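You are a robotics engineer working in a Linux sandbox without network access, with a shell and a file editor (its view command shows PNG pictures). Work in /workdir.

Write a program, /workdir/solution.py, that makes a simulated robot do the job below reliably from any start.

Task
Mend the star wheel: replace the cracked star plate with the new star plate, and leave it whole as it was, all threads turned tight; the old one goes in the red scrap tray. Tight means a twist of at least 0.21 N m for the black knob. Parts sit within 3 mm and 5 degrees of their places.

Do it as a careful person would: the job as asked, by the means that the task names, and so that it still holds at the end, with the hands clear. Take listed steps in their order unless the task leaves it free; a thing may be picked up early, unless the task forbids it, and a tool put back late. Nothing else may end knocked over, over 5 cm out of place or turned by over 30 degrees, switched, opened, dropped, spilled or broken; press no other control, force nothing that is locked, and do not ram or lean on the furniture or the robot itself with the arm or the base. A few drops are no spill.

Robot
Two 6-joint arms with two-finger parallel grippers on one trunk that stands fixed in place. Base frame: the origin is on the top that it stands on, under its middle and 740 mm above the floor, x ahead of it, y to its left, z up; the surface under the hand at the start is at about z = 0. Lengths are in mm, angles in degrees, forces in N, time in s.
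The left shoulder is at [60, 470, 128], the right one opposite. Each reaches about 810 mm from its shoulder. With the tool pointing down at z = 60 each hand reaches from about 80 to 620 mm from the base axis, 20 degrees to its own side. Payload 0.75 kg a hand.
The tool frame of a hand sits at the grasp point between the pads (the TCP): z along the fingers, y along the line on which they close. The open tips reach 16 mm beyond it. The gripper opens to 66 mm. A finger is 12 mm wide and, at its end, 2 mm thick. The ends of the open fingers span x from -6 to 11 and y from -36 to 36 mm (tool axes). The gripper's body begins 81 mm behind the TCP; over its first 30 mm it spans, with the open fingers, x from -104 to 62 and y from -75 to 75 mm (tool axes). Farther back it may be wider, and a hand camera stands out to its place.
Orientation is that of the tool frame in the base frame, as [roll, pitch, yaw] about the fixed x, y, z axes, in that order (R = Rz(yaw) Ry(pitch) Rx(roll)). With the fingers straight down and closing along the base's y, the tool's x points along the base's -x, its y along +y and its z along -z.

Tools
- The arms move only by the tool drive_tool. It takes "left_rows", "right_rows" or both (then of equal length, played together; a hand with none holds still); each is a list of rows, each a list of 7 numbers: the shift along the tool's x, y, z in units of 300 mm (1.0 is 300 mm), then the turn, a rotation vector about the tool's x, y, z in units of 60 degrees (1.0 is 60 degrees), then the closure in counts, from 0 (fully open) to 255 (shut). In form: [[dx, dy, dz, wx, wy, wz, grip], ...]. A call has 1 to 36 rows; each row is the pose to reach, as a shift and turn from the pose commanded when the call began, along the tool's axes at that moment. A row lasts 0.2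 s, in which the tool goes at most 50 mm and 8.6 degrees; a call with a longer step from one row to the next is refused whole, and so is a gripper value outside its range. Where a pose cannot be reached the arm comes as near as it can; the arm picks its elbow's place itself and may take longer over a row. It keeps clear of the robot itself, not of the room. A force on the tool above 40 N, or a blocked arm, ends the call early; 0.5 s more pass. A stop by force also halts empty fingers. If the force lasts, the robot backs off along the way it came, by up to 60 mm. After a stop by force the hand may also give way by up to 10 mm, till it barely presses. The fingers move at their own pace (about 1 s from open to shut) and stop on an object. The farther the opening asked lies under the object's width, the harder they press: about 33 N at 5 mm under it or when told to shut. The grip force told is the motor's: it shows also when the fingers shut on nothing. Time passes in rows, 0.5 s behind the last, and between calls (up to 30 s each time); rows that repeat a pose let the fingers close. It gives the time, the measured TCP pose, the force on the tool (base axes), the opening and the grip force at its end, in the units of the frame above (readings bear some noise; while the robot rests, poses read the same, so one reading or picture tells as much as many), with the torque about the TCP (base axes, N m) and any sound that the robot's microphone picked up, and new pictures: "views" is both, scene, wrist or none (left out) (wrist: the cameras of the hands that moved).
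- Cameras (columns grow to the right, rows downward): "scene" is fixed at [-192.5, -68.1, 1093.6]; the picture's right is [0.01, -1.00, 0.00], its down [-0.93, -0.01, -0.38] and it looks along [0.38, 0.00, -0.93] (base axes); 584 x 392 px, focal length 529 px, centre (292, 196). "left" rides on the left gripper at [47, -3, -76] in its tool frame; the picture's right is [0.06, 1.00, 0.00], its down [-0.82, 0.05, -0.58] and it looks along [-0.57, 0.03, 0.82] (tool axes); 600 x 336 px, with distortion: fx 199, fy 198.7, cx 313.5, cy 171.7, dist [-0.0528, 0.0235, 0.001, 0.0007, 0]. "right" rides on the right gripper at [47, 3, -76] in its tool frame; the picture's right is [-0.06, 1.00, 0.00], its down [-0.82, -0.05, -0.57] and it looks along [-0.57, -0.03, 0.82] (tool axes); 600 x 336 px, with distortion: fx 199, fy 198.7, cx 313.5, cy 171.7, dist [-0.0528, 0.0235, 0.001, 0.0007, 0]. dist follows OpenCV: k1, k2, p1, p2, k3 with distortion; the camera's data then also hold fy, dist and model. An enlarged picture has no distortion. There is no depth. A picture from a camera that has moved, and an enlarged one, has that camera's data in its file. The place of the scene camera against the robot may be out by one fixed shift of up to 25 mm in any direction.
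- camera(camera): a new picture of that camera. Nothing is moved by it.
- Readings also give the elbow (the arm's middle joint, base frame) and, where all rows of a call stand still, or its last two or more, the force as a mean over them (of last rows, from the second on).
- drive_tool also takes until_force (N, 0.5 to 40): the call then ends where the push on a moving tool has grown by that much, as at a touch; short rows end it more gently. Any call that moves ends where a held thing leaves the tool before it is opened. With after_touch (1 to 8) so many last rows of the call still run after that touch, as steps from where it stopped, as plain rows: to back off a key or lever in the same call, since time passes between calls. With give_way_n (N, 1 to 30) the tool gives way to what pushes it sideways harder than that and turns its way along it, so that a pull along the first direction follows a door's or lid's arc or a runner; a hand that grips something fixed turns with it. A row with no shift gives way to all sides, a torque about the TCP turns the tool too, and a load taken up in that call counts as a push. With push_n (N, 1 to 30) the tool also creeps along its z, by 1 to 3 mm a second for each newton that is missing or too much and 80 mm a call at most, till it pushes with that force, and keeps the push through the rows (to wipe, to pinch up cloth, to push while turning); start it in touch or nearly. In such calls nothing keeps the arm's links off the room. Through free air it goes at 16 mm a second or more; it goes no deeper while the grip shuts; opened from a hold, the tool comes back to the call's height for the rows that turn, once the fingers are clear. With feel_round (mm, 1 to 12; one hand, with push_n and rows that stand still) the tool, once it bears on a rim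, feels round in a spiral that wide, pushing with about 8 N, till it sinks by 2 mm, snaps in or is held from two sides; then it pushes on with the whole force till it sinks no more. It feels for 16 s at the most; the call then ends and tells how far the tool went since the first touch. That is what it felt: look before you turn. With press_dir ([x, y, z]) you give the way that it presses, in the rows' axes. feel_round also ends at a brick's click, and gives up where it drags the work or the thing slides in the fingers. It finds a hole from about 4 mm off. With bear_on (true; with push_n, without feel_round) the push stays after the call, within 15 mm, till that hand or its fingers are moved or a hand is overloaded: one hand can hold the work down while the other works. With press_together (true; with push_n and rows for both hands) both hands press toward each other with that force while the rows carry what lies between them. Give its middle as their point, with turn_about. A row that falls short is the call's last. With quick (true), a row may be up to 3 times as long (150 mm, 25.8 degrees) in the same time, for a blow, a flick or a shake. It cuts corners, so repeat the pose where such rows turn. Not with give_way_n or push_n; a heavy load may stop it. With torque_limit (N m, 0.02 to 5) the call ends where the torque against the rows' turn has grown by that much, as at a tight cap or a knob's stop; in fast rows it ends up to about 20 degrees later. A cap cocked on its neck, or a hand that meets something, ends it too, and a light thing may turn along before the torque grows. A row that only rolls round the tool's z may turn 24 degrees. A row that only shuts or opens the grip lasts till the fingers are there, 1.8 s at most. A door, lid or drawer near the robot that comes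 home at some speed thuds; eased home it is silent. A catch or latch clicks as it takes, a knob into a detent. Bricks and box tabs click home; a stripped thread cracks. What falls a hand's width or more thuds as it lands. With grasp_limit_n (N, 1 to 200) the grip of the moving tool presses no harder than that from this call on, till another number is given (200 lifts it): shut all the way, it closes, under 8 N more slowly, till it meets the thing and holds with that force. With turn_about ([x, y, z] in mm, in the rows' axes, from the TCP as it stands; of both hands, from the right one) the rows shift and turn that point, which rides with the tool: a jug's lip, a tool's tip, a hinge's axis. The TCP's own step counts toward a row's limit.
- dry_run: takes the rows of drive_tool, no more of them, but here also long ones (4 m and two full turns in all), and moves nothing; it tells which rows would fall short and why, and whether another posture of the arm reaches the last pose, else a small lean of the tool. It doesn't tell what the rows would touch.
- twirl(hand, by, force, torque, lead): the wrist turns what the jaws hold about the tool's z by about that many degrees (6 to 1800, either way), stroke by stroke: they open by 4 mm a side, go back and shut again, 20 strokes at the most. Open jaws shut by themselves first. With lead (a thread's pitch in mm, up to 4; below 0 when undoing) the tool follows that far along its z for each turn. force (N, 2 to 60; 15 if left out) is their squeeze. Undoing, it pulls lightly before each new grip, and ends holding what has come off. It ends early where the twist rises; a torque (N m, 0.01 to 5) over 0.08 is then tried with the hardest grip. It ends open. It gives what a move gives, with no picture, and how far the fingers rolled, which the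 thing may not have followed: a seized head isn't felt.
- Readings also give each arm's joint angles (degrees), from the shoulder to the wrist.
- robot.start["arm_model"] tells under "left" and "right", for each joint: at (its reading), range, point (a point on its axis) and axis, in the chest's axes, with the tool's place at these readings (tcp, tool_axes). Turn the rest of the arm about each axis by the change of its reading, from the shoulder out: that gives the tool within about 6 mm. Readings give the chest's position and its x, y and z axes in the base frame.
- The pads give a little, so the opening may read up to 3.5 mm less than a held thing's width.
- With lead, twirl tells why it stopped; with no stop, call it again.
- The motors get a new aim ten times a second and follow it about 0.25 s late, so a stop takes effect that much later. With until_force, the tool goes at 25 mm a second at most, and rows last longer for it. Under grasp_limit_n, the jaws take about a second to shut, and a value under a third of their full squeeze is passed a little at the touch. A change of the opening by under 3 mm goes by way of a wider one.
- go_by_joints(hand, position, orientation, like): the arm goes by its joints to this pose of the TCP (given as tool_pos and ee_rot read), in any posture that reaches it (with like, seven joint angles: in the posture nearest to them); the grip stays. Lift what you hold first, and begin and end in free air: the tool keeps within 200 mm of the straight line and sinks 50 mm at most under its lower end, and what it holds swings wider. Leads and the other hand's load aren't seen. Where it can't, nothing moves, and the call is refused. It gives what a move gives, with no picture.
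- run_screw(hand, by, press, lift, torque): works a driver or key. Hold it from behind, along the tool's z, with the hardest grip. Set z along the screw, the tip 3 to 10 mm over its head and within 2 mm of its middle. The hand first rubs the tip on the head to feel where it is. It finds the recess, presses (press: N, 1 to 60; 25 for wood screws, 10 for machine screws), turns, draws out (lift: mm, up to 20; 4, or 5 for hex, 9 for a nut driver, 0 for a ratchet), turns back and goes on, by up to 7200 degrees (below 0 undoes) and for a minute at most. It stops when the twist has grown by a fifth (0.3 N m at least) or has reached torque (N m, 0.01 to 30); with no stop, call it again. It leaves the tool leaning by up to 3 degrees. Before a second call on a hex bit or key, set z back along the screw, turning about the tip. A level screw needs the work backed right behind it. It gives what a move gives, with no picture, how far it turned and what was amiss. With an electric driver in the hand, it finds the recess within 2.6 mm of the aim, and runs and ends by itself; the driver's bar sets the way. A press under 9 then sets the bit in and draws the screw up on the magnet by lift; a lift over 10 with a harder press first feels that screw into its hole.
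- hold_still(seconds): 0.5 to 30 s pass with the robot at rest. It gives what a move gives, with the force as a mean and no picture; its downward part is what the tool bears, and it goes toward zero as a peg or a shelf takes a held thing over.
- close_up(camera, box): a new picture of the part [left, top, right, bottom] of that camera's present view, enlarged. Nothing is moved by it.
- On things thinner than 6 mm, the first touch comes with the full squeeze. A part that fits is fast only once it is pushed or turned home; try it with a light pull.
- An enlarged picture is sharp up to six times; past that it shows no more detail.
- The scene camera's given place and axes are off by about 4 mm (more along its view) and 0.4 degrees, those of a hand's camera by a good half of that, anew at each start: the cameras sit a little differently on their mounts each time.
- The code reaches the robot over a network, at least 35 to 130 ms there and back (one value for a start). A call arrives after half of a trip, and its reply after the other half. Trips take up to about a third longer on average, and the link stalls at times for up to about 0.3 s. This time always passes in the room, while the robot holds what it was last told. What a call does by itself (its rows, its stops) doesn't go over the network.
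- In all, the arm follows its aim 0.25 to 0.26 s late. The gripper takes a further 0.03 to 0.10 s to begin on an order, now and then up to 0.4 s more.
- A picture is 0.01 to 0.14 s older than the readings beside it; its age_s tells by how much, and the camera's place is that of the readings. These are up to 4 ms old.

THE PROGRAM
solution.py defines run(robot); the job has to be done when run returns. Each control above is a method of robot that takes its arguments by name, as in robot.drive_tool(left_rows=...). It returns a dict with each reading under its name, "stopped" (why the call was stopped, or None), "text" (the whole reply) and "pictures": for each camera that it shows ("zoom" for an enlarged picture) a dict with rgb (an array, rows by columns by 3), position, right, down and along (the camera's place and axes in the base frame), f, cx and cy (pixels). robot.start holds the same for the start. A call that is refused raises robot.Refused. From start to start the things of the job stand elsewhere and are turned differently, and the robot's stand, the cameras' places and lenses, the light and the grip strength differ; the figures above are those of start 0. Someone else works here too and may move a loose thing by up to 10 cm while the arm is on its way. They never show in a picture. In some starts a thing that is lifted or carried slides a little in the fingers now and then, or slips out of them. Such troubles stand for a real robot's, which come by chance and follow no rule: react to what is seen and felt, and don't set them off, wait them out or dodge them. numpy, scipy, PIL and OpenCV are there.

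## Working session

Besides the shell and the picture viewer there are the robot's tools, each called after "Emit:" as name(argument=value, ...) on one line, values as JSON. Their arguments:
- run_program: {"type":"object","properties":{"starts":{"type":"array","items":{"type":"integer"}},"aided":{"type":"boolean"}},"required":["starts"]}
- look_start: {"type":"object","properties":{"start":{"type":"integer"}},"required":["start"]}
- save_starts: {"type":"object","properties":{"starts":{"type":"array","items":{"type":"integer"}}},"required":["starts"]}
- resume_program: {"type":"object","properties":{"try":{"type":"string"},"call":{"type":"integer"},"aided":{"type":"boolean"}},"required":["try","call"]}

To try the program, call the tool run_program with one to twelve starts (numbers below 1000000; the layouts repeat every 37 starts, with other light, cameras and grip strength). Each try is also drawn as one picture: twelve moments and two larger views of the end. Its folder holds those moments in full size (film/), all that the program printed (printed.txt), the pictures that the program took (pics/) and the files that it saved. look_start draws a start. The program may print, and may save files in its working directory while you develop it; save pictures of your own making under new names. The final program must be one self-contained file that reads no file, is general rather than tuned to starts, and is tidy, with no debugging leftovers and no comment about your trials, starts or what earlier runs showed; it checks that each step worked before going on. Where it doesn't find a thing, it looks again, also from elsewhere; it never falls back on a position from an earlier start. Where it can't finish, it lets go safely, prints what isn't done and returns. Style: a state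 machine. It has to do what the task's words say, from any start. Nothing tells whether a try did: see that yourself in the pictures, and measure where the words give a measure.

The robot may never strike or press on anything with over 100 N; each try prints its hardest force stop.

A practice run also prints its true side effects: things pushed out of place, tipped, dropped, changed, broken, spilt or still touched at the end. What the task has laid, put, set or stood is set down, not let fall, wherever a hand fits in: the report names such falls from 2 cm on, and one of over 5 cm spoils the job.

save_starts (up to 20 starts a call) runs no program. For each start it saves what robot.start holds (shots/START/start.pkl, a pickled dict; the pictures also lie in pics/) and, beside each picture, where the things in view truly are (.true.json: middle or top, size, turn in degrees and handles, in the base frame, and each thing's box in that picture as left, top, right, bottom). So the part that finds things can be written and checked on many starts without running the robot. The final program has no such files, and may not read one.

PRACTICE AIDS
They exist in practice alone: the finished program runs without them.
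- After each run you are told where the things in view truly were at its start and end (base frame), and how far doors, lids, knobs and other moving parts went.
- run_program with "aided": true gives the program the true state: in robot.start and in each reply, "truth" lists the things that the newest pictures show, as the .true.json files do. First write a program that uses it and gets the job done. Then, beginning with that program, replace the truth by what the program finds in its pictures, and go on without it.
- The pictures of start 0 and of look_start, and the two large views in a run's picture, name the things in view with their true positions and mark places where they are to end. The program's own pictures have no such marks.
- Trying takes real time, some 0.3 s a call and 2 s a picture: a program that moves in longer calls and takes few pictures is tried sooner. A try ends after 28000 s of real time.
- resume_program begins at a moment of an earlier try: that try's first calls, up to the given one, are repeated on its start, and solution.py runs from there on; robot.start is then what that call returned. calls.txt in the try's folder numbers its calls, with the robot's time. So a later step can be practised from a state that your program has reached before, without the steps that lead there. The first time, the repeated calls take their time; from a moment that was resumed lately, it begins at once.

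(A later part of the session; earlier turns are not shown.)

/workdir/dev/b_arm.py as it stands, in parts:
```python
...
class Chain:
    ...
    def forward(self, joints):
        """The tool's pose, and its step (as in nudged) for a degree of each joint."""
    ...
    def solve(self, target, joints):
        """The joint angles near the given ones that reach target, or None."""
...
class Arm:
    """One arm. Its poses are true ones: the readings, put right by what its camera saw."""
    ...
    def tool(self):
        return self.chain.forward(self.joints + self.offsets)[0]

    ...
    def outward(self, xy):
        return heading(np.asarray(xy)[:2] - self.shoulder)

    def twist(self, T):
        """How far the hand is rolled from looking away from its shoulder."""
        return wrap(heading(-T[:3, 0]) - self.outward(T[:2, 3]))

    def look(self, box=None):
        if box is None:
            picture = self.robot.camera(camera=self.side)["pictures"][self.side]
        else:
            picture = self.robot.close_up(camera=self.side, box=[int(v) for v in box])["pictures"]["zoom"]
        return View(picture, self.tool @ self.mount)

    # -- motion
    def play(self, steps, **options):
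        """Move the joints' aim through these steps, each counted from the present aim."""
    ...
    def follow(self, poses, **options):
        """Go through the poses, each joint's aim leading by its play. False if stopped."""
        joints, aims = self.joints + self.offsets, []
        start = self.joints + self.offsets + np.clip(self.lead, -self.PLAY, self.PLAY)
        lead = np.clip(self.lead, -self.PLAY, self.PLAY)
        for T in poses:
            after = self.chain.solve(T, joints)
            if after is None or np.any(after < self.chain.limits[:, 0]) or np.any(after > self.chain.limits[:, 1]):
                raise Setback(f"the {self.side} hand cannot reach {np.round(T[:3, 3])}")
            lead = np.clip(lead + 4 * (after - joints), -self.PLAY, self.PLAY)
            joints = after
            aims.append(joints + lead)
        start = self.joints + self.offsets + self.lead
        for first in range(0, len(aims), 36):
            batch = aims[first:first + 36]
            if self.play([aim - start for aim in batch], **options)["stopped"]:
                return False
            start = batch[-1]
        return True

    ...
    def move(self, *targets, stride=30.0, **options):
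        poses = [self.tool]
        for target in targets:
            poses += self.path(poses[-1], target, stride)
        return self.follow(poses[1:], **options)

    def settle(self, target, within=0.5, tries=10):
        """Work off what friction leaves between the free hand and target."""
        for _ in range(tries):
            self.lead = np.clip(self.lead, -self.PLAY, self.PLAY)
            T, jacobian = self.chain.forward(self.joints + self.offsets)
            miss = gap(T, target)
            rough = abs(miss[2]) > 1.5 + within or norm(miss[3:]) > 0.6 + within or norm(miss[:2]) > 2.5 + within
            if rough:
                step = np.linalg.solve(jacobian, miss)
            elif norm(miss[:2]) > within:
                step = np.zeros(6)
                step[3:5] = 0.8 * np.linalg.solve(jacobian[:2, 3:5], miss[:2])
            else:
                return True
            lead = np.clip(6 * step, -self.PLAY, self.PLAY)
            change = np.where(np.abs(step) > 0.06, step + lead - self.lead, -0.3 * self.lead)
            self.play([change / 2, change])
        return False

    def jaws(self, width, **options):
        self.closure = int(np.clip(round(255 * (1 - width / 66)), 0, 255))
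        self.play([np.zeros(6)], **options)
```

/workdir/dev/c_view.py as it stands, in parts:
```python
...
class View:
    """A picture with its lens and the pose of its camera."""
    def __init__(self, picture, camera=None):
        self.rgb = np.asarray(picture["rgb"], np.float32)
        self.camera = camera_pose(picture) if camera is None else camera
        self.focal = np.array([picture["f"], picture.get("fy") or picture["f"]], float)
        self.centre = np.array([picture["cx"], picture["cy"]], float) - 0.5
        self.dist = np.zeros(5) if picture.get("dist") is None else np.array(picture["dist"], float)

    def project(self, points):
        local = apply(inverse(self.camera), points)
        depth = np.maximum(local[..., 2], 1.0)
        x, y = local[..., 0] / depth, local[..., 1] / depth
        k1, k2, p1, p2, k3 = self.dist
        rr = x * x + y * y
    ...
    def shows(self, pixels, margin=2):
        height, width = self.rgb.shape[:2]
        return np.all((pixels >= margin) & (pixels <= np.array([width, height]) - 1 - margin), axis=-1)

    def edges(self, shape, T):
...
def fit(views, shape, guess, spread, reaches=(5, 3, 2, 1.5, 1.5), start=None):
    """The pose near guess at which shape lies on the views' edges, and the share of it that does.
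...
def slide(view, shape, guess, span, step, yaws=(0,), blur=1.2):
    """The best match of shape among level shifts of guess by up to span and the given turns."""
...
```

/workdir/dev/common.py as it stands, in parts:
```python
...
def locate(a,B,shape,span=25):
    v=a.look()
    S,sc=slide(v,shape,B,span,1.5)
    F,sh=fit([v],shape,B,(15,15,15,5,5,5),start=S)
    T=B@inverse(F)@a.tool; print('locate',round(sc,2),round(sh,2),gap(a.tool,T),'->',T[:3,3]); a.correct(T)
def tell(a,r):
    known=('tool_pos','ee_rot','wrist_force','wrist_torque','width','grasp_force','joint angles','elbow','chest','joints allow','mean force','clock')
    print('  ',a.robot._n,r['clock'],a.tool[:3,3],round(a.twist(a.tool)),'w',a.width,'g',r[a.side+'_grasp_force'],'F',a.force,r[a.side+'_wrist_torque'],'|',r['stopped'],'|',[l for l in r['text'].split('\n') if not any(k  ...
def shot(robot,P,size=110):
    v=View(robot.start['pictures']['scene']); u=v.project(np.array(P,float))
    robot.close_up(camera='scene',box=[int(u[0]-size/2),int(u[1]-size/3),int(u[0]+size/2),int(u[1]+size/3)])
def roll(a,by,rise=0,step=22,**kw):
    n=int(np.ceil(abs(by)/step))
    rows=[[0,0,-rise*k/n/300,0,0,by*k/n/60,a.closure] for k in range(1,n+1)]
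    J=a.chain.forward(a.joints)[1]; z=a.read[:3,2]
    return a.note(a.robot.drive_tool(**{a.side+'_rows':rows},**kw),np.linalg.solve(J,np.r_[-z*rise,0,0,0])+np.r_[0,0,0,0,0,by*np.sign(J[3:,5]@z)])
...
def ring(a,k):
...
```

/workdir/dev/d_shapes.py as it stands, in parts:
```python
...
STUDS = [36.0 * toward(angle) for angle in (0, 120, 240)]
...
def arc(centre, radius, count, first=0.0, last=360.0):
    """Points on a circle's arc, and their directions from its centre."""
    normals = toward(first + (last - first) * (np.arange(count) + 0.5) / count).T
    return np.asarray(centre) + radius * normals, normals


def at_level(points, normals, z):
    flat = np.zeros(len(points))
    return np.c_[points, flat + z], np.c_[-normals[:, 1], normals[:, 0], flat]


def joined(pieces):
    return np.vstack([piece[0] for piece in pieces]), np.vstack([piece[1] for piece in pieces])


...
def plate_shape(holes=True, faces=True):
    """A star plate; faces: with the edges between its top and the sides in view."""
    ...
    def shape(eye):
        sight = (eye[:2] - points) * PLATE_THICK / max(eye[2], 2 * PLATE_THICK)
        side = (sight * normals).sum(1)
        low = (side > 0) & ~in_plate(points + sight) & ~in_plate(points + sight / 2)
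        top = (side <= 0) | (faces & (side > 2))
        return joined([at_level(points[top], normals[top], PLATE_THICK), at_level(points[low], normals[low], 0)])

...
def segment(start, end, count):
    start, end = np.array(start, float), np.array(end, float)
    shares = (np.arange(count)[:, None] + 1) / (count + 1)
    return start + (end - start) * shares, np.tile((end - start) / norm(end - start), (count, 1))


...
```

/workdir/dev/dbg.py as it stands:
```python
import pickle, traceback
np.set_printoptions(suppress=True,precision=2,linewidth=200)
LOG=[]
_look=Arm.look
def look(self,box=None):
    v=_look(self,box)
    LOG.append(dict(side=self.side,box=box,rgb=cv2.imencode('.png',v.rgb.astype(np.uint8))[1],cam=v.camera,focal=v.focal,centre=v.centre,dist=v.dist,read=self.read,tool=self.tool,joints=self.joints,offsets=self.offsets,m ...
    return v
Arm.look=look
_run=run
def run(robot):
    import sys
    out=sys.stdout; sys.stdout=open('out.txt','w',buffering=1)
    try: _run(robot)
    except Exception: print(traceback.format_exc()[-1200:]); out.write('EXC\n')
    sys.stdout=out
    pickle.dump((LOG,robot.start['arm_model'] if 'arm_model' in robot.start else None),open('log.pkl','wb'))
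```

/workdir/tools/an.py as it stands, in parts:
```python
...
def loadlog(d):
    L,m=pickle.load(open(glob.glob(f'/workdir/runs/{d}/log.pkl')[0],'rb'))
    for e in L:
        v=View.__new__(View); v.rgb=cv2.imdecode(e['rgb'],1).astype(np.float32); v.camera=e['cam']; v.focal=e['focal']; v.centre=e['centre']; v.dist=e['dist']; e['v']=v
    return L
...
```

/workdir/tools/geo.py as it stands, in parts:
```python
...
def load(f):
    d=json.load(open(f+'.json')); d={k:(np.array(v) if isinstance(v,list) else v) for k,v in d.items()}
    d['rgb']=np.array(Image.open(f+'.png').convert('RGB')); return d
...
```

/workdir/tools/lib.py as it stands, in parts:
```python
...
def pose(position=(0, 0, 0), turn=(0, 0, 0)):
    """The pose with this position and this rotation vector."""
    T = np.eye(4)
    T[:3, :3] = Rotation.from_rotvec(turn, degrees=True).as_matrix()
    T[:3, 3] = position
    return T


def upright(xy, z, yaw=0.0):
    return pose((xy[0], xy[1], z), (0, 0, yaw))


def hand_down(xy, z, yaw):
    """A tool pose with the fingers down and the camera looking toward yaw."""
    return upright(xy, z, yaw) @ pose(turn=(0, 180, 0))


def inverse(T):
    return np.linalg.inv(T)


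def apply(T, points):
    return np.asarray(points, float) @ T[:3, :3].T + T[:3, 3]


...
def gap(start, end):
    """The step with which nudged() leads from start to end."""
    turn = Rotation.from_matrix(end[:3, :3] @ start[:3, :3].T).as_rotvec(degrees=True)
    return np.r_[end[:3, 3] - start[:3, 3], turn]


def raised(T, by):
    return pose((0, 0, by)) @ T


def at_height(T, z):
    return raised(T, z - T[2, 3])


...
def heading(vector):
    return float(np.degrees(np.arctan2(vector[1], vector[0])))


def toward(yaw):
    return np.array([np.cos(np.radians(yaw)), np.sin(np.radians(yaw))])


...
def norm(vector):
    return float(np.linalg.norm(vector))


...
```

View /tmp/a.png

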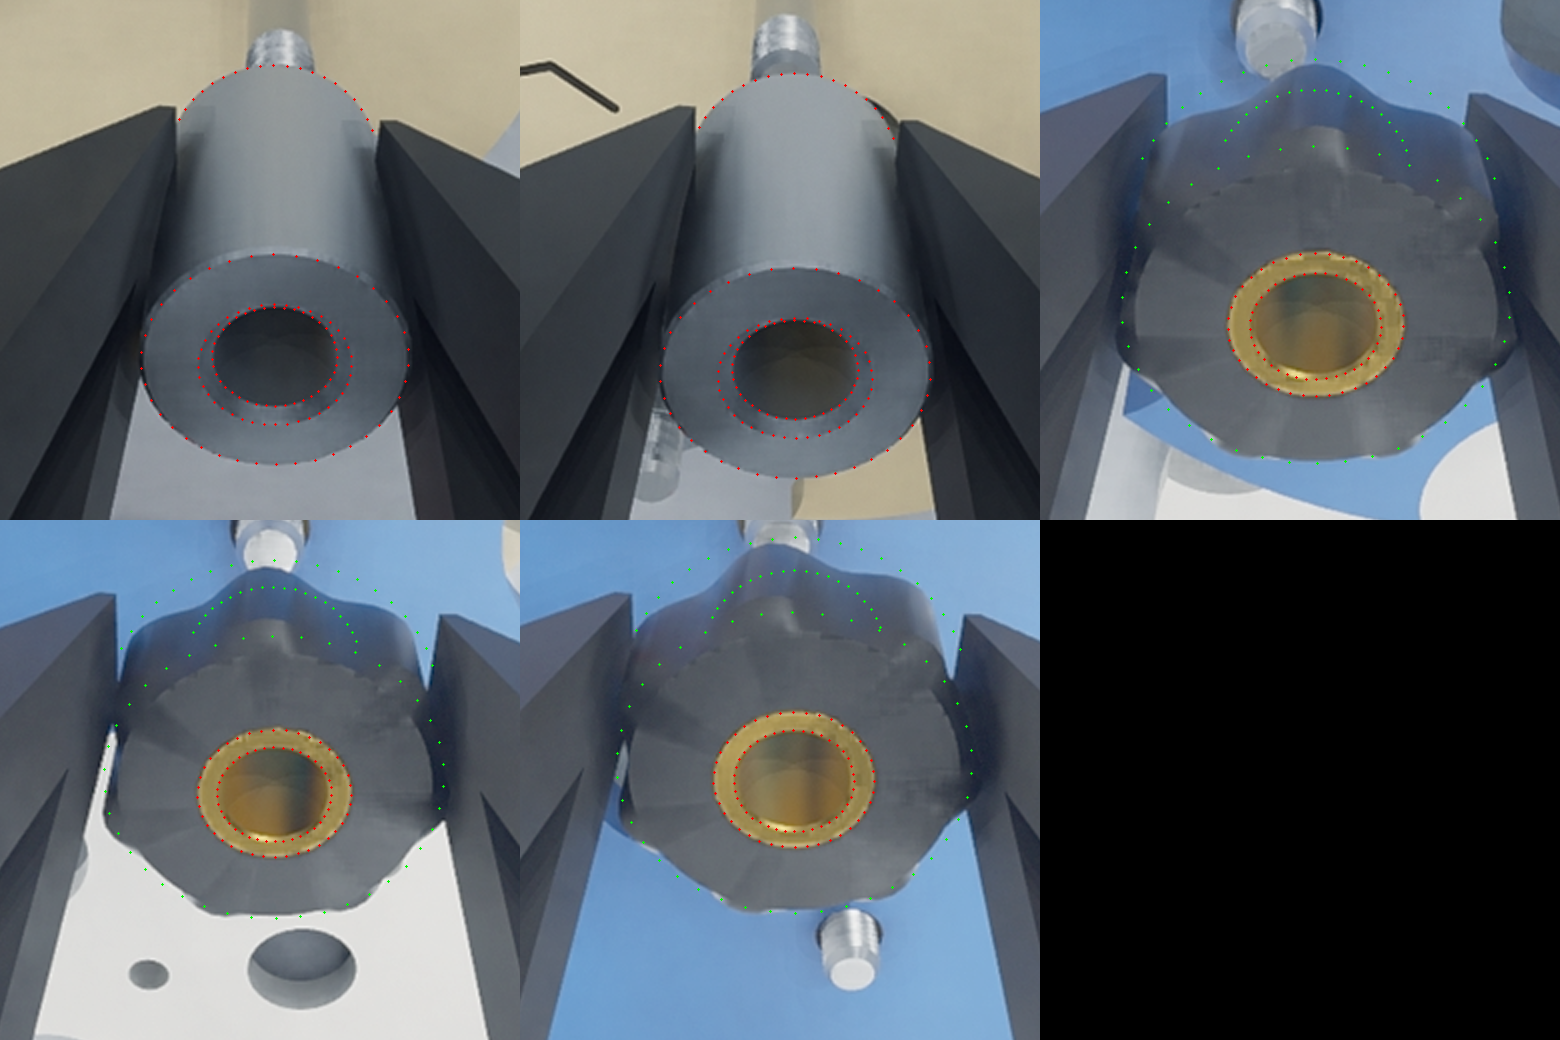

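```bash
cd /workdir
python3 - <<'EOF'
s=open('/workdir/dev/d_shapes.py').read()
s+='''def finger_cover(width):
    """Two polygons in the tool's frame that cover the fingers as the hand's camera sees them."""
    corners = np.array([(9.5, -0.7, 17), (-2.4, -0.7, 17), (-29.5, 6.8, -60), (-29.5, 95, -60),
                        (22.5, 95, -24), (22.5, 24, -24), (17, 16, -17), (9.5, 2, 17)])
    return [(corners + (0, width / 2, 0)) * (1, side, 1) for side in (-1, 1)]


def circle(radius, z, count=40, centre=(0, 0)):
    return at_level(*arc(centre, radius, count), z)


def near_arc(radius, z, eye, count=20, half=75):
    return at_level(*arc((0, 0), radius, count, heading(eye) - half, heading(eye) + half), z)


def flanks(radius, low, high, eye, count=8):
    """The two straight sides of an upright cylinder's outline."""
    if norm(eye[:2]) < 1.5 * radius:
        return []
    spread = np.degrees(np.arccos(radius / norm(eye[:2])))
    feet = [radius * toward(heading(eye) + side * spread) for side in (-1, 1)]
    return [segment((*foot, low), (*foot, high), count) for foot in feet]


def spacer_shape(eye):
    pieces = [circle(10, 32), circle(4.75, 31, 24)] + flanks(10, 0, 32, eye)
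    return joined(pieces + [near_arc(10, 0, eye)] * (norm(eye[:2]) > 20))


def knob_shape(eye):
    """The brass ring in a knob's top."""
    return joined([circle(6.3, 22), circle(4.7, 22)])


def hub_shape(eye):
    corners = [np.array(corner) for corner in ((1, 1), (-1, 1), (-1, -1), (1, -1))]
    pieces = [circle(5, 13, 16, 53 * corner) for corner in corners]
    for start, end in zip(corners, corners[1:] + corners[:1]):
        z = 0 if eye[:2] @ (start + end) / 2 > 65 else 8.5
        pieces.append(segment((*65 * start, z), (*65 * end, z), 24))
    points, tangents = joined(pieces)
    crossing = points + (eye - points) * (45 - points[:, 2:]) / (eye[2] - points[:, 2:])
    free = np.linalg.norm(crossing[:, :2], axis=1) > 52
    rim, normals = arc((0, 0), 48, 80)
    return joined([(points[free], tangents[free]), circle(9.3, 60, 24),
                   at_level(rim, normals, np.where(normals @ eye[:2] > 48, 40.5, 49.5))])


'''
open('/workdir/dev/d_shapes.py','w').write(s)
s=open('/workdir/dev/c_view.py').read()
s=s.replace('''np.array(picture["dist"], float)
''','''np.array(picture["dist"], float)
        self.hidden = np.zeros(self.rgb.shape[:2], np.uint8)

    def hide(self, polygon):
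        """Leave out the part of the picture that this polygon in space covers."""
        cv2.fillPoly(self.hidden, [np.clip(self.project(polygon), -2e4, 2e4).astype(np.int32)], 1)
''')
s=s.replace('''        return np.all((pixels >= margin) & (pixels <= np.array([width, height]) - 1 - margin), axis=-1)
''','''        inside = np.clip(pixels, margin, np.array([width, height]) - 1 - margin)
        column, row = np.moveaxis(np.round(inside).astype(int), -1, 0)
        return np.all(inside == pixels, axis=-1) & (self.hidden[row, column] == 0)
''')
open('/workdir/dev/c_view.py','w').write(s)
s=open('/workdir/dev/b_arm.py').read()
s=s.replace('''        return View(picture, self.tool @ self.mount)
''','''        view = View(picture, self.tool @ self.mount)
        for cover in finger_cover(self.width):
            view.hide(apply(self.tool, cover))
        return view
''')
s=s.replace('''        start = self.joints + self.offsets + np.clip(self.lead, -self.PLAY, self.PLAY)
''','')
a=s.index('    def settle'); b=s.index('    def jaws')
s=s[:a]+'''    def settle(self, target, within=0.5, point=(0, 0, 0), tries=12):
        """Work off what friction leaves between the free hand and target, judged at a point of the tool."""
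        for _ in range(tries):
            self.lead = np.clip(self.lead, -self.PLAY, self.PLAY)
            T, jacobian = self.chain.forward(self.joints + self.offsets)
            jacobian[:3] += np.radians(np.cross(jacobian[3:].T, T[:3, :3] @ point)).T
            miss = gap(T @ pose(point), target @ pose(point))
            if abs(miss[2]) > 1.5 + within or norm(miss[3:5]) > 0.6 + within or norm(miss[:2]) > 2.5 + within:
                step = np.linalg.solve(jacobian, miss)
            elif norm(miss[:2]) > within or abs(miss[5]) > within:
                step = np.r_[0, 0, 0, 0.8 * np.linalg.solve(jacobian[[0, 1, 5], 3:], miss[[0, 1, 5]])]
            else:
                return True
            lead = np.clip(6 * step, -self.PLAY, self.PLAY)
            change = np.where(np.abs(step) > 0.06, step + lead - self.lead, -0.3 * self.lead)
            self.play([change / 2, change])
        return False

'''+s[b:]
open('/workdir/dev/b_arm.py','w').write(s)
s=open('/workdir/dev/dbg.py').read()
s=s.replace("n=self.robot._n))","n=self.robot._n,hidden=cv2.imencode('.png',v.hidden)[1]))")
s=s.replace("_run=run","""_note=Arm.note
def note(self,reply,aimed=None):
    r=_note(self,reply,aimed)
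    known=('tool_pos','ee_rot','wrist_force','wrist_torque','width','grasp_force','joint angles','elbow','chest','joints allow','mean force','clock','stops so far')
    extra=[l for l in r['text'].split('\\n') if not any(k in l.split(':')[0] for k in known)]
    if r['stopped'] or extra: print('   !!',self.robot._n,r['clock'],self.side,self.tool[:3,3],self.width,self.force,r['stopped'],extra if not r['stopped'] or len(extra)>1 else '')
    return r
Arm.note=note
_run=run""")
open('/workdir/dev/dbg.py','w').write(s)
s=open('/workdir/tools/an.py').read()
s=s.replace("e['v']=v","e['v']=v; v.hidden=cv2.imdecode(e['hidden'],0) if 'hidden' in e else np.zeros(v.rgb.shape[:2],np.uint8)")
open('/workdir/tools/an.py','w').write(s)
s=open('/workdir/dev/common.py').read()
a=s.index("def tell"); b=s.index("def shot")
s=s[:a]+"""def tell(a,r):
    print('  ',a.robot._n,r['clock'],a.tool[:3,3],round(a.twist(a.tool),1),'w',a.width,'F',a.force,r[a.side+'_wrist_torque'][2])
"""+s[b:]
open('/workdir/dev/common.py','w').write(s)
import pickle,base64
st=pickle.load(open('/workdir/shots/5/start.pkl','rb'))
for p in st['pictures'].values(): p['rgb']=p['rgb'][:2,:2]
blob=base64.b64encode(pickle.dumps((dict(arm_model=st['arm_model'],pictures=st['pictures']),pickle.load(open('/workdir/runs/012_start5/st.pkl','rb')))))
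open('/workdir/dev/blob.py','w').write(f'import pickle,base64\nBLOB=pickle.loads(base64.b64decode({blob!r}))\n')
EOF
cat > dev/e7.py <<'EOF'
def run(robot):
    print([k for k in robot.start if 'left' not in k and 'right' not in k],robot._n)
    robot.start={**robot.hold_still(seconds=0.5),**BLOB[0]}
    L,R=Arm(robot,'left'),Arm(robot,'right')
    (L.mount,L.offsets),(R.mount,R.offsets)=BLOB[1]
    W=np.array([175.,50]); B=upright(W,92,0); C=upright(W,50,0); H=upright(W,0)
    def find(a,P,shape,span,box=None,sp=(9,9,4,1,1,5)):
        if box is not None:
            v=View(BLOB[0]['pictures']['left'],a.tool@a.mount); u=v.project(P[:3,3]+(0,0,18)); box=(u[0]-box/2,u[1]-box*.28,u[0]+box/2,u[1]+box*.28)
        v=a.look(box); S,sc=slide(v,shape,P,span,1 if box is None else .5,blur=1.2 if box is None else 2); F,sh=fit([v],shape,P,sp,start=S); print('find',round(sc,2),round(sh,2),gap(P,F)); return F
    def held(a,G,shape,box=None,sp=(3,3,3,3,3,3)):
        v=a.look(box); v.camera=a.mount; S,sc=slide(v,shape,G,3,.3,blur=2); F,sh=fit([v],shape,G,sp,reaches=(8,5,3,2,1.5,1.5),start=S); print('held',round(sh,2),F[:3,3],gap(G,F)); return F
    def insert(a,G,S,w,shape,ref,refshape,box=None,sp=(3,3,3,3,3,3)):
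        T=at_height(S,122)@inverse(G); a.move(at_height(a.tool,165),at_height(T,165),T); a.settle(T,1.5)
        G=held(a,G,shape,box,sp)
        if ref is not None: locate(a,ref,refshape,2)
        T=at_height(S,115)@inverse(G); a.move(T); n=robot._n; print(a.settle(T,.4,G[:3,3]),robot._n-n)
        for z in [108,104]+list(np.linspace(100,S[2,3],5))*int(S[2,3]<80)+[S[2,3],S[2,3]-2]*int(S[2,3]<100):
            a.move(at_height(S,z)@inverse(G),stride=3); print('    z',z,gap(at_height(S,0),a.tool@G),a.force)
        return G
    def plate(P,ang,S,dz,ref,refshape):
        xy=P[:2,3]+30*toward(ang); L.jaws(52)
        L.move(at_height(L.tool,165),hand_down(xy,165,ang+180),hand_down(xy,P[2,3]+100,ang+180)); P=find(L,P,plate_shape(),15)
        t=60*round((ang-heading(P[:3,0]))/60)
        T=P@hand_down(61.5*toward(t),17-dz,t+180); L.move(raised(T,25)); L.settle(raised(T,25),1.5); P=find(L,P,plate_shape(),3)
        T=P@hand_down(61.5*toward(t),17-dz,t+180); L.move(T,stride=8); L.settle(T); L.jaws(0); tell(L,L.reply)
        G=inverse(L.tool)@P@pose(turn=(0,0,t-120)); L.move(raised(T,20),stride=5); G=held(L,G,plate_shape())
        G=insert(L,G,S,52,plate_shape(),None,None)
        L.jaws(52); tell(L,L.reply); L.move(at_height(L.tool,150),stride=10); find(L,S,plate_shape(False),3)
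    L.jaws(52); L.move(hand_down(W+40*toward(120),150,-60)); locate(L,H,hub_shape,5)
    plate(upright((166,215),24,-5),115,C,3,H,hub_shape)
    for j in range(3):
        P=upright((260,480+50*j),0); L.jaws(36); L.move(at_height(L.tool,160),hand_down(P[:2,3],160,0),hand_down(P[:2,3],70,0))
        P=find(L,P,spacer_shape,8,150,(5,5,2,.5,.5,.1))
        T=hand_down(P[:2,3]+3*toward(0),P[2,3]+22,0); L.settle(raised(T,40),1.5); L.move(T,stride=8); L.settle(T,.7); L.jaws(0); tell(L,L.reply)
        G=inverse(L.tool)@P; L.move(raised(T,30),stride=8); sp=(3,1,3,1,3,.1); G=held(L,G,spacer_shape,(213,100,413,212),sp)
        k=W+STUDS[j]; G=insert(L,G,upright(k,60,L.outward(k)),36,spacer_shape,C,plate_shape(False),(213,100,413,212),sp)
        L.jaws(36); L.move(at_height(L.tool,150),stride=10)
    plate(upright((290,350),0,30),150,B,0,C,None)
    shot(robot,(*W,90),110)
    for j in range(1,3):
        P=upright((330,470+50*j),0); L.jaws(42); L.move(at_height(L.tool,160),hand_down(P[:2,3],160,0),hand_down(P[:2,3],70,0))
        P=find(L,P,knob_shape,8,120,(5,5,2,.5,.5,.1))
        T=hand_down(P[:2,3],P[2,3]+21,0); L.settle(raised(T,30),1.5); L.move(T,stride=8); L.settle(T,.4); L.jaws(0); tell(L,L.reply)
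        G=inverse(L.tool)@P; L.move(raised(T,30),stride=8); sp=(2,1,2,1,2,.1); G=held(L,G,knob_shape,(253,130,373,197),sp)
        k=W+STUDS[j]; G=insert(L,G,upright(k,102,L.outward(k)+155),36,knob_shape,B,plate_shape(False),(253,130,373,197),sp)
        for i in range(6):
            tell(L,roll(L,315,rise=-1.1,torque_limit=.15)); L.jaws(42); roll(L,-315); tell(L,L.reply); ring(L,k); L.jaws(0)
        if j==1:
            tell(L,roll(L,200,step=6,torque_limit=.1))
            for i in range(8):
                r=roll(L,2); tell(L,r)
                if abs(r['left_wrist_torque'][2])>.45: break
        else:
            tell(L,roll(L,300,torque_limit=.1))
            for i in range(2): tell(L,roll(L,20,step=1,torque_limit=.2))
        L.jaws(42); ring(L,k); L.move(at_height(L.tool,160))
EOF
./mk.sh dev/blob.py dev/common.py dev/e7.py
```

```text
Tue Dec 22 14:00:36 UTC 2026
```

Emit:
resume_program(try="012_start5", call=330, aided=true)

```text
start 5: the program ran to its end; ended at 868 s after 304 calls; force stops 2, the hardest at 40 N; side effects: none; picture: runs/013_start5/film.png
truly, at the start (base frame, mm): new star plate middle [166.0, 215.0, 29.0], turned -95.0 degrees; blue star plate middle [175.0, 50.0, 97.0], turned -90.0 degrees; spacer middle [211.0, 50.0, 76.0], turned -90.0 degrees; spacer middle [157.0, 81.0, 76.0], turned -90.0 degrees; spacer middle [157.0, 19.0, 76.0], turned -90.0 degrees; black knob middle [211.0, 50.0, 113.0], turned -90.0 degrees; black knob middle [157.0, 81.0, 113.0], turned -90.0 degrees; black knob middle [157.0, 19.0, 113.0], turned -90.0 degrees; cracked star plate middle [175.0, 50.0, 55.0], turned -90.0 degrees; red scrap tray top [205.0, -240.0, 4.0], turned 180.0 degrees; star wheel leaflet middle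 [488.0, 74.0, 133.0], turned -87.0 degrees; plate stand middle [166.0, 215.0, 12.0], turned -115.0 degrees; red scrap tray middle [205.0, -240.0, 14.0], turned -90.0 degrees
truly, at the end (base frame, mm): new star plate middle [175.0, 49.0, 55.0], turned -90.0 degrees; blue star plate middle [175.0, 50.0, 97.0], turned -90.0 degrees; spacer middle [212.0, 50.0, 76.0], turned -91.0 degrees; spacer middle [157.0, 81.0, 76.0], turned -98.0 degrees; spacer middle [157.0, 19.0, 76.0], turned -100.0 degrees; black knob middle [331.0, 471.0, 11.0], turned -138.0 degrees; black knob middle [157.0, 81.0, 116.0], turned 166.0 degrees; black knob middle [157.0, 19.0, 118.0], turned 50.0 degrees; cracked star plate middle [210.0, -236.0, 9.0], turned -89.0 degrees; red scrap tray top [205.0, -240.0, 4.0], turned 180.0 degrees; plate stand middle [166.0, 215.0, 12.0], turned -115.0 degrees; red scrap tray middle [205.0, -240.0, 14.0], turned -90.0 degrees; masking tape middle [535.0, -450.0, 13.0], turned -90.0 degrees; star wheel leaflet middle [488.0, 74.0, 133.0], turned -87.0 degrees; parts bin middle [495.0, -820.0, 63.0], turned -90.0 degrees
```

```bash
cd /workdir; d=$(ls -d runs/* | tail -1); cat $d/out.txt | tr -s ' ' 
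```

```text
['stopped', 'text', 'clock', 'chest position', 'chest axes', 'stops so far', 'taken', 'truth', 'pictures', 'arm_model'] 1
locate 0.74 0.81 [-0.54 0.54 -0.27 -0.19 -0.1 -0.01] -> [150.63 87.2 149.48]
find 0.88 0.95 [-0. 0.01 -0.31 -0.2 -0.19 -0.25]
find 0.86 0.98 [-0.6 0.63 0.02 0.03 0.06 -0.01]
 14 504.1 [139.59 271.72 36.29] 2.8 w 38.6 F [ 0.6 -0.5 3.8] 0.0
held 0.98 [-61.86 0.1 13.12] [-0.19 0.12 0.19 0.03 -0.04 -0. ]
held 0.98 [-61.8 0.16 13.44] [ 0.06 0.06 0.32 -0.07 0.24 -0.01]
True 1
 z 108 [ -0.35 0.36 104.32 0.3 -0.13 0.01] [0.7 0.5 0.7]
 z 104 [ 0.57 0.71 101.97 0.1 -0.02 0.03] [-0.3 -2.5 -0.4]
 z 100.0 [-0.21 0.43 96.03 0.17 0.24 0.06] [ 0.1 -1.3 1.3]
 z 87.5 [-0.13 0.21 84.54 0.25 -0.1 -0.15] [ 0.4 -0.2 0.9]
 z 75.0 [-0.02 -0.12 71.73 0.4 0.2 0.12] [-1. -0.7 0.1]
 z 62.5 [ 0.56 0.19 59.67 0.43 -0.07 0. ] [ 1.5 -0.7 0.9]
 z 50.0 [-0.09 -0.32 49.68 0.28 0.15 0.07] [0.3 0.1 8.6]
 z 50.0 [-0.09 -0.32 49.58 0.28 0.15 0.07] [ 1.5 -3. 2. ]
 z 48.0 [-0.08 -0.29 50. -0.19 -0.04 0.09] [ 0.6 -2. 1.4]
 30 521.6 [144.01 102.65 62.88] 16.9 w 51.7 F [ 1.5 -3.2 0.4] 0.02
find 0.77 0.93 [ 0.22 -0.65 -0.32 -0.1 -0.14 0.04]
find 0.78 0.77 [ 1.56 0.4 -0.3 0.23 -0.42 0. ]
 39 534.4 [265.05 480.04 20.3 ] -2.6 w 17.8 F [ 1.2 -0.2 4.2] 0.03
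held 0.89 [ 3.16 0.14 21.92] [-0.15 -0.12 1.29 -0.04 1.36 -0. ]
held 0.97 [ 3.14 0.11 21.94] [-0.02 -0.03 0.02 0.08 -0. -0. ]
locate 0.75 0.85 [ 0.17 0.97 -0.19 0.12 0.09 -0.13] -> [212.48 48. 143.61]
True 2
 z 108 [ 0.48 0.87 105.15 0.07 0.07 -0.23] [-1. 2.5 0.2]
 z 104 [ 0.37 0.61 103.47 0.16 0.11 -0.22] [-0.9 1.5 0.8]
 z 100.0 [ 0.35 0.23 99.05 -0.11 -0.02 -0.18] [ 0.5 -1.1 2.9]
 z 90.0 [ 0.12 0.07 88.09 -0.1 -0.03 -0.1 ] [ 1.1 -0.5 2.2]
 z 80.0 [-0.32 -0.09 79.12 -0.09 -0.05 -0.04] [ 1.4 -1.3 2.3]
 z 70.0 [-0.54 0.15 69.25 -0.09 -0.07 -0.07] [ 0.1 -0.5 3.1]
 z 60.0 [ 0.5 0.35 58.6 -0.12 -0. 0.1 ] [-0.3 -0.8 3.1]
 z 60.0 [ 0.55 0.5 58.43 0.29 0.07 0.08] [-1.5 6.5 -1.4]
 z 58.0 [ 0.3 -0.12 58.31 -0.03 0.04 -0.11] [ 1.6 -3.6 6.7]
find 0.81 0.79 [ 0.83 0.49 -0.67 0.13 -0.28 -0. ]
 72 574.2 [263.39 529.98 21.41] -16.8 w 17.5 F [3.9 0.7 0.2] 0.05
held 0.92 [ 2.74 0.21 22.92] [ 0.27 -0.29 0.83 -0.23 1.33 0. ]
held 0.95 [ 2.74 0.16 22.86] [-0. -0.05 -0.06 0.13 -0.06 -0. ]
locate 0.74 0.86 [0.04 0.07 0.38 0.04 0.13 0.02] -> [157.33 78.55 145.07]
True 11
 z 108 [ -0.27 -0.05 107.69 0.08 -0.03 0.03] [-0.1 -1.6 3.1]
 z 104 [ -0.25 -0.41 103.91 0.18 -0. 0.05] [ 0.9 -0.6 1.9]
 z 100.0 [ 0. -0.33 100.01 0.08 -0.04 0.09] [ 0.6 -0.3 1.8]
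 z 90.0 [-0.04 -0.03 89.96 0.06 0.03 0.06] [ 0.3 -0.9 2.5]
 z 80.0 [-0.04 -0. 80.39 0.06 0. 0.03] [ 0.5 -0.9 2.2]
 z 70.0 [ 0.15 0.06 70.34 0.16 0.01 0.1 ] [-1. -0.6 2.6]
 z 60.0 [ 0.05 0.12 59.69 0.27 0. 0.17] [-1.2 1. 2.9]
 z 60.0 [ 0.18 -0.01 59.08 0.17 -0.03 0.18] [ 0.8 -5. 0.4]
 z 58.0 [ 0.27 0.03 58.49 0.04 0.04 0.08] [ 0.9 -3.8 3.9]
find 0.78 0.74 [ 0.7 -0.49 0.23 0.03 -0.28 -0. ]
 112 622.4 [264.56 579.47 22.67] -28.0 w 17.7 F [ 0.3 -0.9 0.2] 0.02
held 0.94 [ 3.45 0.12 23.73] [-0.49 0.07 1.3 -0. 1.4 0. ]
held 0.92 [ 3.49 0.13 23.6 ] [ 0.04 0.01 -0.13 -0.02 -0.08 0. ]
locate 0.82 0.88 [-0.53 -0.18 0.4 -0.07 -0.07 0.03] -> [157.66 16.24 145.85]
True 3
 z 108 [ -0.25 0.49 107.19 0.01 -0.1 0.05] [ 0.9 -0.9 1.9]
 z 104 [ -0.97 0.21 102.43 0.08 0.02 0.08] [ 0.6 -1.6 1.4]
 z 100.0 [ 0.2 0.68 98.94 0.05 0.11 0. ] [ 0. -0.5 1.8]
 z 90.0 [ 0.07 0.29 88.97 0.05 0.09 0.07] [-0.2 -0.7 2.2]
 z 80.0 [ 0.14 0.7 79.49 0.05 0.08 0.04] [ 0.7 -0.7 1.4]
 z 70.0 [-0.01 0.25 70.22 -0.06 0.13 0.2 ] [ 0.4 -0.4 2.2]
 z 60.0 [ 0.01 0.36 59.02 0.12 -0.16 -0.02] [ 0.5 -1.2 6.3]
 z 60.0 [-0.05 0.37 59.08 -0. 0.22 -0.13] [-0.3 2. 0. ]
 z 58.0 [ 0.32 -0.44 59.12 -0.11 -0.12 -0.21] [-0.1 2.9 8.5]
find 0.82 0.94 [ 0.76 -1.36 -0.09 0.03 -0.13 -0.62]
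find 0.85 0.96 [-0.07 0.33 -0. 0.08 -0.01 0.04]
 150 666.5 [238.25 379.69 16.19] -3.9 w 38.0 F [-0.9 1.1 -0.7] 0.0
held 0.96 [-60.86 -0.06 16.21] [-0.12 -0.5 -0.21 0.05 0.07 0.27]
held 0.98 [-60.92 0. 16.6 ] [-0.06 0.06 0.39 0.03 0.2 -0.03]
True 7
 z 108 [ -0.34 0.27 108.47 0.06 -0.01 0.1 ] [-1.1 -0.9 1.3]
 z 104 [ -0.05 0.08 104.4 0.06 -0.02 -0.07] [-0.7 -0.4 1.9]
 z 92.0 [ 0.03 0.71 92.64 0.07 -0.05 0.12] [-0.4 -0.6 3.7]
 z 90.0 [ 0.04 0.71 92.44 0.07 -0.05 0.12] [-1.8 2.5 5.8]
 169 688.4 [144.2 103.44 108.65] 17.2 w 51.8 F [-0.7 1.1 0.7] -0.03
find 0.81 0.91 [ 0.02 0.25 0.03 -0.17 0.07 0. ]
find 0.76 0.91 [ 3.77 -0.39 0.77 -0.01 -0.07 0. ]
 182 703.8 [334.3 519.73 23.32] -10.2 w 27.9 F [ 0. 0.6 -0.2] 0.0
held 0.91 [ 0.32 0. 22.72] [-0.27 0.09 0.17 0.33 0.25 -0. ]
held 0.84 [ 0.18 -0.01 22.85] [-0.14 -0.01 0.13 0.05 0.03 -0. ]
locate 0.77 0.92 [ 0.12 -0.86 0.31 -0.63 -0.13 0.01] -> [157.74 80.74 144.67]
False 12
 z 108 [ -0.8 -1.04 110.41 0.05 -0.04 0.02] [-0.3 -1. 11.1]
 z 104 [ -0.81 -0.52 109.81 -0.15 -0.01 -0.07] [-2. 4.7 16.5]
 205 731.5 [156.41 80.85 131.15] -159.3 w 27.5 F [-2.5 5.2 11.8] 0.04
 207 736.6 [156.96 80.31 122.94] 154.6 w 42.1 F [ 0. -2.9 2.2] -0.04
 ring [ 0.66 130.9 6.26]
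 210 741.5 [157.06 80.46 120.98] -159.5 w 26.0 F [-0.5 -1.5 0. ] 0.03
 212 746.2 [157.55 81.31 120.83] 154.7 w 42.0 F [ 0.6 -0.9 1.4] -0.01
 ring [ 0.82 129.9 6.26]
 !! 215 751.4 left [156.15 81.23 119.03] 25.9 [ 0.3 -1.1 0.3] stopped in row 15 (left hand): the torque grew by the amount asked; the commanded pose is now the measured one 
 215 751.4 [156.15 81.23 119.03] -150.3 w 25.9 F [ 0.3 -1.1 0.3] -0.09
 217 756.2 [155.64 81.63 119.51] 165.0 w 42.2 F [ 0.1 2.2 -1.2] 0.02
 ring [ 0.65 128.9 6.26]
 !! 220 759.5 left [156.75 81.43 119.21] 26.2 [-0.8 1.5 -0.5] stopped in row 5 (left hand): the torque grew by the amount asked; the commanded pose is now the measured one 
 220 759.5 [156.75 81.43 119.21] 101.3 w 26.2 F [-0.8 1.5 -0.5] -0.08
 !! 222 761.9 left [158.15 81.4 119.34] 41.9 [ 0.6 -0.2 1.4] None ['left hand out of reach, approached as far as the arm can: row 4 (row 4: joint 6 at its end (1 is at the shoulder); short by 1.0 mm and 13.0 degrees)']
 222 761.9 [158.15 81.4 119.34] 171.7 w 41.9 F [ 0.6 -0.2 1.4] 0.0
 ring [ 0.59 128.7 6.25]
 !! 225 765.3 left [156.25 81.31 119.04] 26.0 [-0.9 2.9 -0.2] stopped in row 5 (left hand): the torque grew by the amount asked; the commanded pose is now the measured one 
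 225 765.3 [156.25 81.31 119.04] 100.8 w 26.0 F [-0.9 2.9 -0.2] -0.03
 !! 227 767.7 left [156.57 80.71 119.56] 41.8 [ 0.2 -0.2 0.9] None ['left hand out of reach, approached as far as the arm can: row 4 (row 4: joint 6 at its end (1 is at the shoulder); short by 1.0 mm and 13.0 degrees)']
 227 767.7 [156.57 80.71 119.56] 171.9 w 41.8 F [ 0.2 -0.2 0.9] -0.04
 ring [ 0.54 128.5 6.27]
 !! 230 771.1 left [156.35 81.12 119.14] 25.7 [-0.6 1.3 0. ] stopped in row 6 (left hand): the torque grew by the amount asked; the commanded pose is now the measured one 
 230 771.1 [156.35 81.12 119.14] 99.9 w 25.7 F [-0.6 1.3 0. ] -0.1
 !! 232 773.5 left [156.67 80.44 119.62] 41.6 [ 0.5 -1.2 -0.5] None ['left hand out of reach, approached as far as the arm can: row 4 (row 4: joint 6 at its end (1 is at the shoulder); short by 1.0 mm and 12.0 degrees)']
 232 773.5 [156.67 80.44 119.62] 171.8 w 41.6 F [ 0.5 -1.2 -0.5] -0.04
 ring [ 0.59 128.4 6.27]
 !! 235 778.5 left [155.77 80.84 118.92] 25.4 [-0.8 2.7 -0.6] stopped in row 11 (left hand): the torque grew by the amount asked; the commanded pose is now the measured one 
 235 778.5 [155.77 80.84 118.92] 114.5 w 25.4 F [-0.8 2.7 -0.6] -0.08
 236 779.3 [155.76 80.94 118.92] 114.1 w 25.4 F [ 0.7 0.5 -0.3] 0.07
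 237 780.1 [155.67 80.95 118.91] 112.5 w 25.4 F [ 0.3 0.5 -0.2] 0.13
 238 780.9 [155.66 80.94 118.92] 110.2 w 25.4 F [-0.7 1.6 -0.3] 0.15
 239 781.7 [155.66 80.94 118.92] 108.3 w 25.4 F [-1.2 3.2 0.2] 0.13
 240 782.5 [155.66 81.03 118.93] 106.7 w 25.4 F [-1.2 2.8 -0.5] 0.1
 241 783.3 [155.66 81.03 118.93] 104.5 w 25.4 F [ 0. -2.6 1.1] 0.15
 242 784.1 [155.66 81.04 118.92] 102.6 w 25.4 F [-0.5 -2. 0.7] 0.2
 243 784.9 [155.66 81.04 118.92] 100.7 w 25.4 F [-1. 1.5 0.4] 0.17
 ring [ 0.69 126.7 6.37]
find 0.75 0.93 [ 1.87 0.92 1.19 0.01 -0.11 -0. ]
 256 800.6 [331.7 571.11 20.9 ] -20.3 w 28.3 F [-0.8 -0.2 0.3] -0.03
held 0.88 [-0.08 -0.07 20.27] [ 0.11 0.19 0.56 0.15 -0.12 0. ]
held 0.84 [ 0.36 -0.05 20.87] [ 0.44 0.02 0.59 -0.54 1.7 0. ]
locate 0.66 0.82 [ 0.63 1.14 -0.96 0.06 -0.06 0.1 ] -> [157.55 19.43 143.04]
True 2
 z 108 [ 0.54 0.14 109.14 -0.08 0.22 0.03] [ 0.3 -1.2 12.4]
 z 104 [ 0.57 -0. 109.09 -0.32 -0.13 0.43] [-0.2 -0.3 15.5]
 270 819.6 [157.49 18.85 127.62] -159.3 w 27.7 F [-0.5 1.9 11.4] 0.05
 272 825.1 [154.12 18.54 118.8 ] 154.8 w 42.3 F [-0.9 -0.3 0.5] -0.04
 ring [ 0.16 131. 6.22]
 !! 275 827.8 left [156.69 19.66 118.86] 25.8 [ 1. -2.2 -0.8] stopped in row 4 (left hand): the torque grew by the amount asked; the commanded pose is now the measured one 
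 275 827.8 [156.69 19.66 118.86] 116.9 w 25.8 F [ 1. -2.2 -0.8] -0.2
 !! 277 830.0 left [156.51 18.85 118.99] 41.9 [0. 0.8 1.6] None ['left hand out of reach, approached as far as the arm can: row 3 (row 3: joint 6 at its end (1 is at the shoulder); short by 1.0 mm and 10.0 degrees)']
 277 830.0 [156.51 18.85 118.99] 171.0 w 41.9 F [0. 0.8 1.6] -0.07
 ring [ 0.1 131.1 6.22]
 !! 280 832.9 left [156.8 19.25 118.58] 24.6 [ 0.5 -0.2 0.9] stopped in row 3 (left hand): the torque grew by the amount asked; the commanded pose is now the measured one 
 280 832.9 [156.8 19.25 118.58] 124.2 w 24.6 F [ 0.5 -0.2 0.9] -0.16
 !! 282 835.1 left [155.4 19.36 118.98] 41.5 [-0.8 1.2 1.7] None ['left hand out of reach, approached as far as the arm can: row 3 (row 3: joint 6 at its end (1 is at the shoulder); short by 0.0 mm and 17.0 degrees)']
 282 835.1 [155.4 19.36 118.98] 171.1 w 41.5 F [-0.8 1.2 1.7] -0.05
 ring [ 0.19 131.1 6.19]
 !! 285 838.1 left [156.89 19.37 118.75] 25.6 [ 0.7 -0.5 0.2] stopped in row 3 (left hand): the torque grew by the amount asked; the commanded pose is now the measured one 
 285 838.1 [156.89 19.37 118.75] 126.8 w 25.6 F [ 0.7 -0.5 0.2] -0.3
 !! 287 840.3 left [155.49 19.56 118.96] 41.5 [ 0.2 -0.5 3.6] None ['left hand out of reach, approached as far as the arm can: row 3 (row 3: joint 6 at its end (1 is at the shoulder); short by 1.0 mm and 20.0 degrees)']
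 287 840.3 [155.49 19.56 118.96] 170.9 w 41.5 F [ 0.2 -0.5 3.6] -0.07
 ring [ 0.16 131. 6.18]
 !! 290 843.0 left [157.09 19.58 118.44] 26.2 [ 1.2 0.4 -0.1] stopped in row 3 (left hand): the torque grew by the amount asked; the commanded pose is now the measured one 
 290 843.0 [157.09 19.58 118.44] 128.7 w 26.2 F [ 1.2 0.4 -0.1] -0.27
 !! 292 845.2 left [156.59 19.75 118.98] 41.8 [-1.2 4.5 -1.7] None ['left hand out of reach, approached as far as the arm can: row 3 (row 3: joint 6 at its end (1 is at the shoulder); short by 2.0 mm and 22.0 degrees)']
 292 845.2 [156.59 19.75 118.98] 171.2 w 41.8 F [-1.2 4.5 -1.7] -0.03
 ring [ 0.21 130.5 6.22]
 !! 295 848.1 left [157.48 19.76 118.65] 26.0 [0.4 0.2 1.4] stopped in row 3 (left hand): the torque grew by the amount asked; the commanded pose is now the measured one 
 295 848.1 [157.48 19.76 118.65] 123.9 w 26.0 F [0.4 0.2 1.4] -0.23
 !! 297 850.3 left [156.98 20.06 118.96] 41.9 [-0.5 1.3 1.1] None ['left hand out of reach, approached as far as the arm can: row 3 (row 3: joint 6 at its end (1 is at the shoulder); short by 1.0 mm and 17.0 degrees)']
 297 850.3 [156.98 20.06 118.96] 171.1 w 41.9 F [-0.5 1.3 1.1] -0.06
 ring [ 0.27 130.7 6.18]
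 !! 300 853.0 left [157.19 19.47 118.74] 24.4 [ 0.4 -2.7 1.2] stopped in row 3 (left hand): the torque grew by the amount asked; the commanded pose is now the measured one 
 300 853.0 [157.19 19.47 118.74] 129.2 w 24.4 F [ 0.4 -2.7 1.2] -0.2
 301 860.4 [157.19 19.46 118.76] 111.8 w 24.4 F [-1. 0.1 0.1] 0.15
 302 866.2 [157.19 19.55 118.77] 92.0 w 24.4 F [-1.8 2.1 -0.2] 0.16
 ring [ 0.67 129.9 6.26]
```

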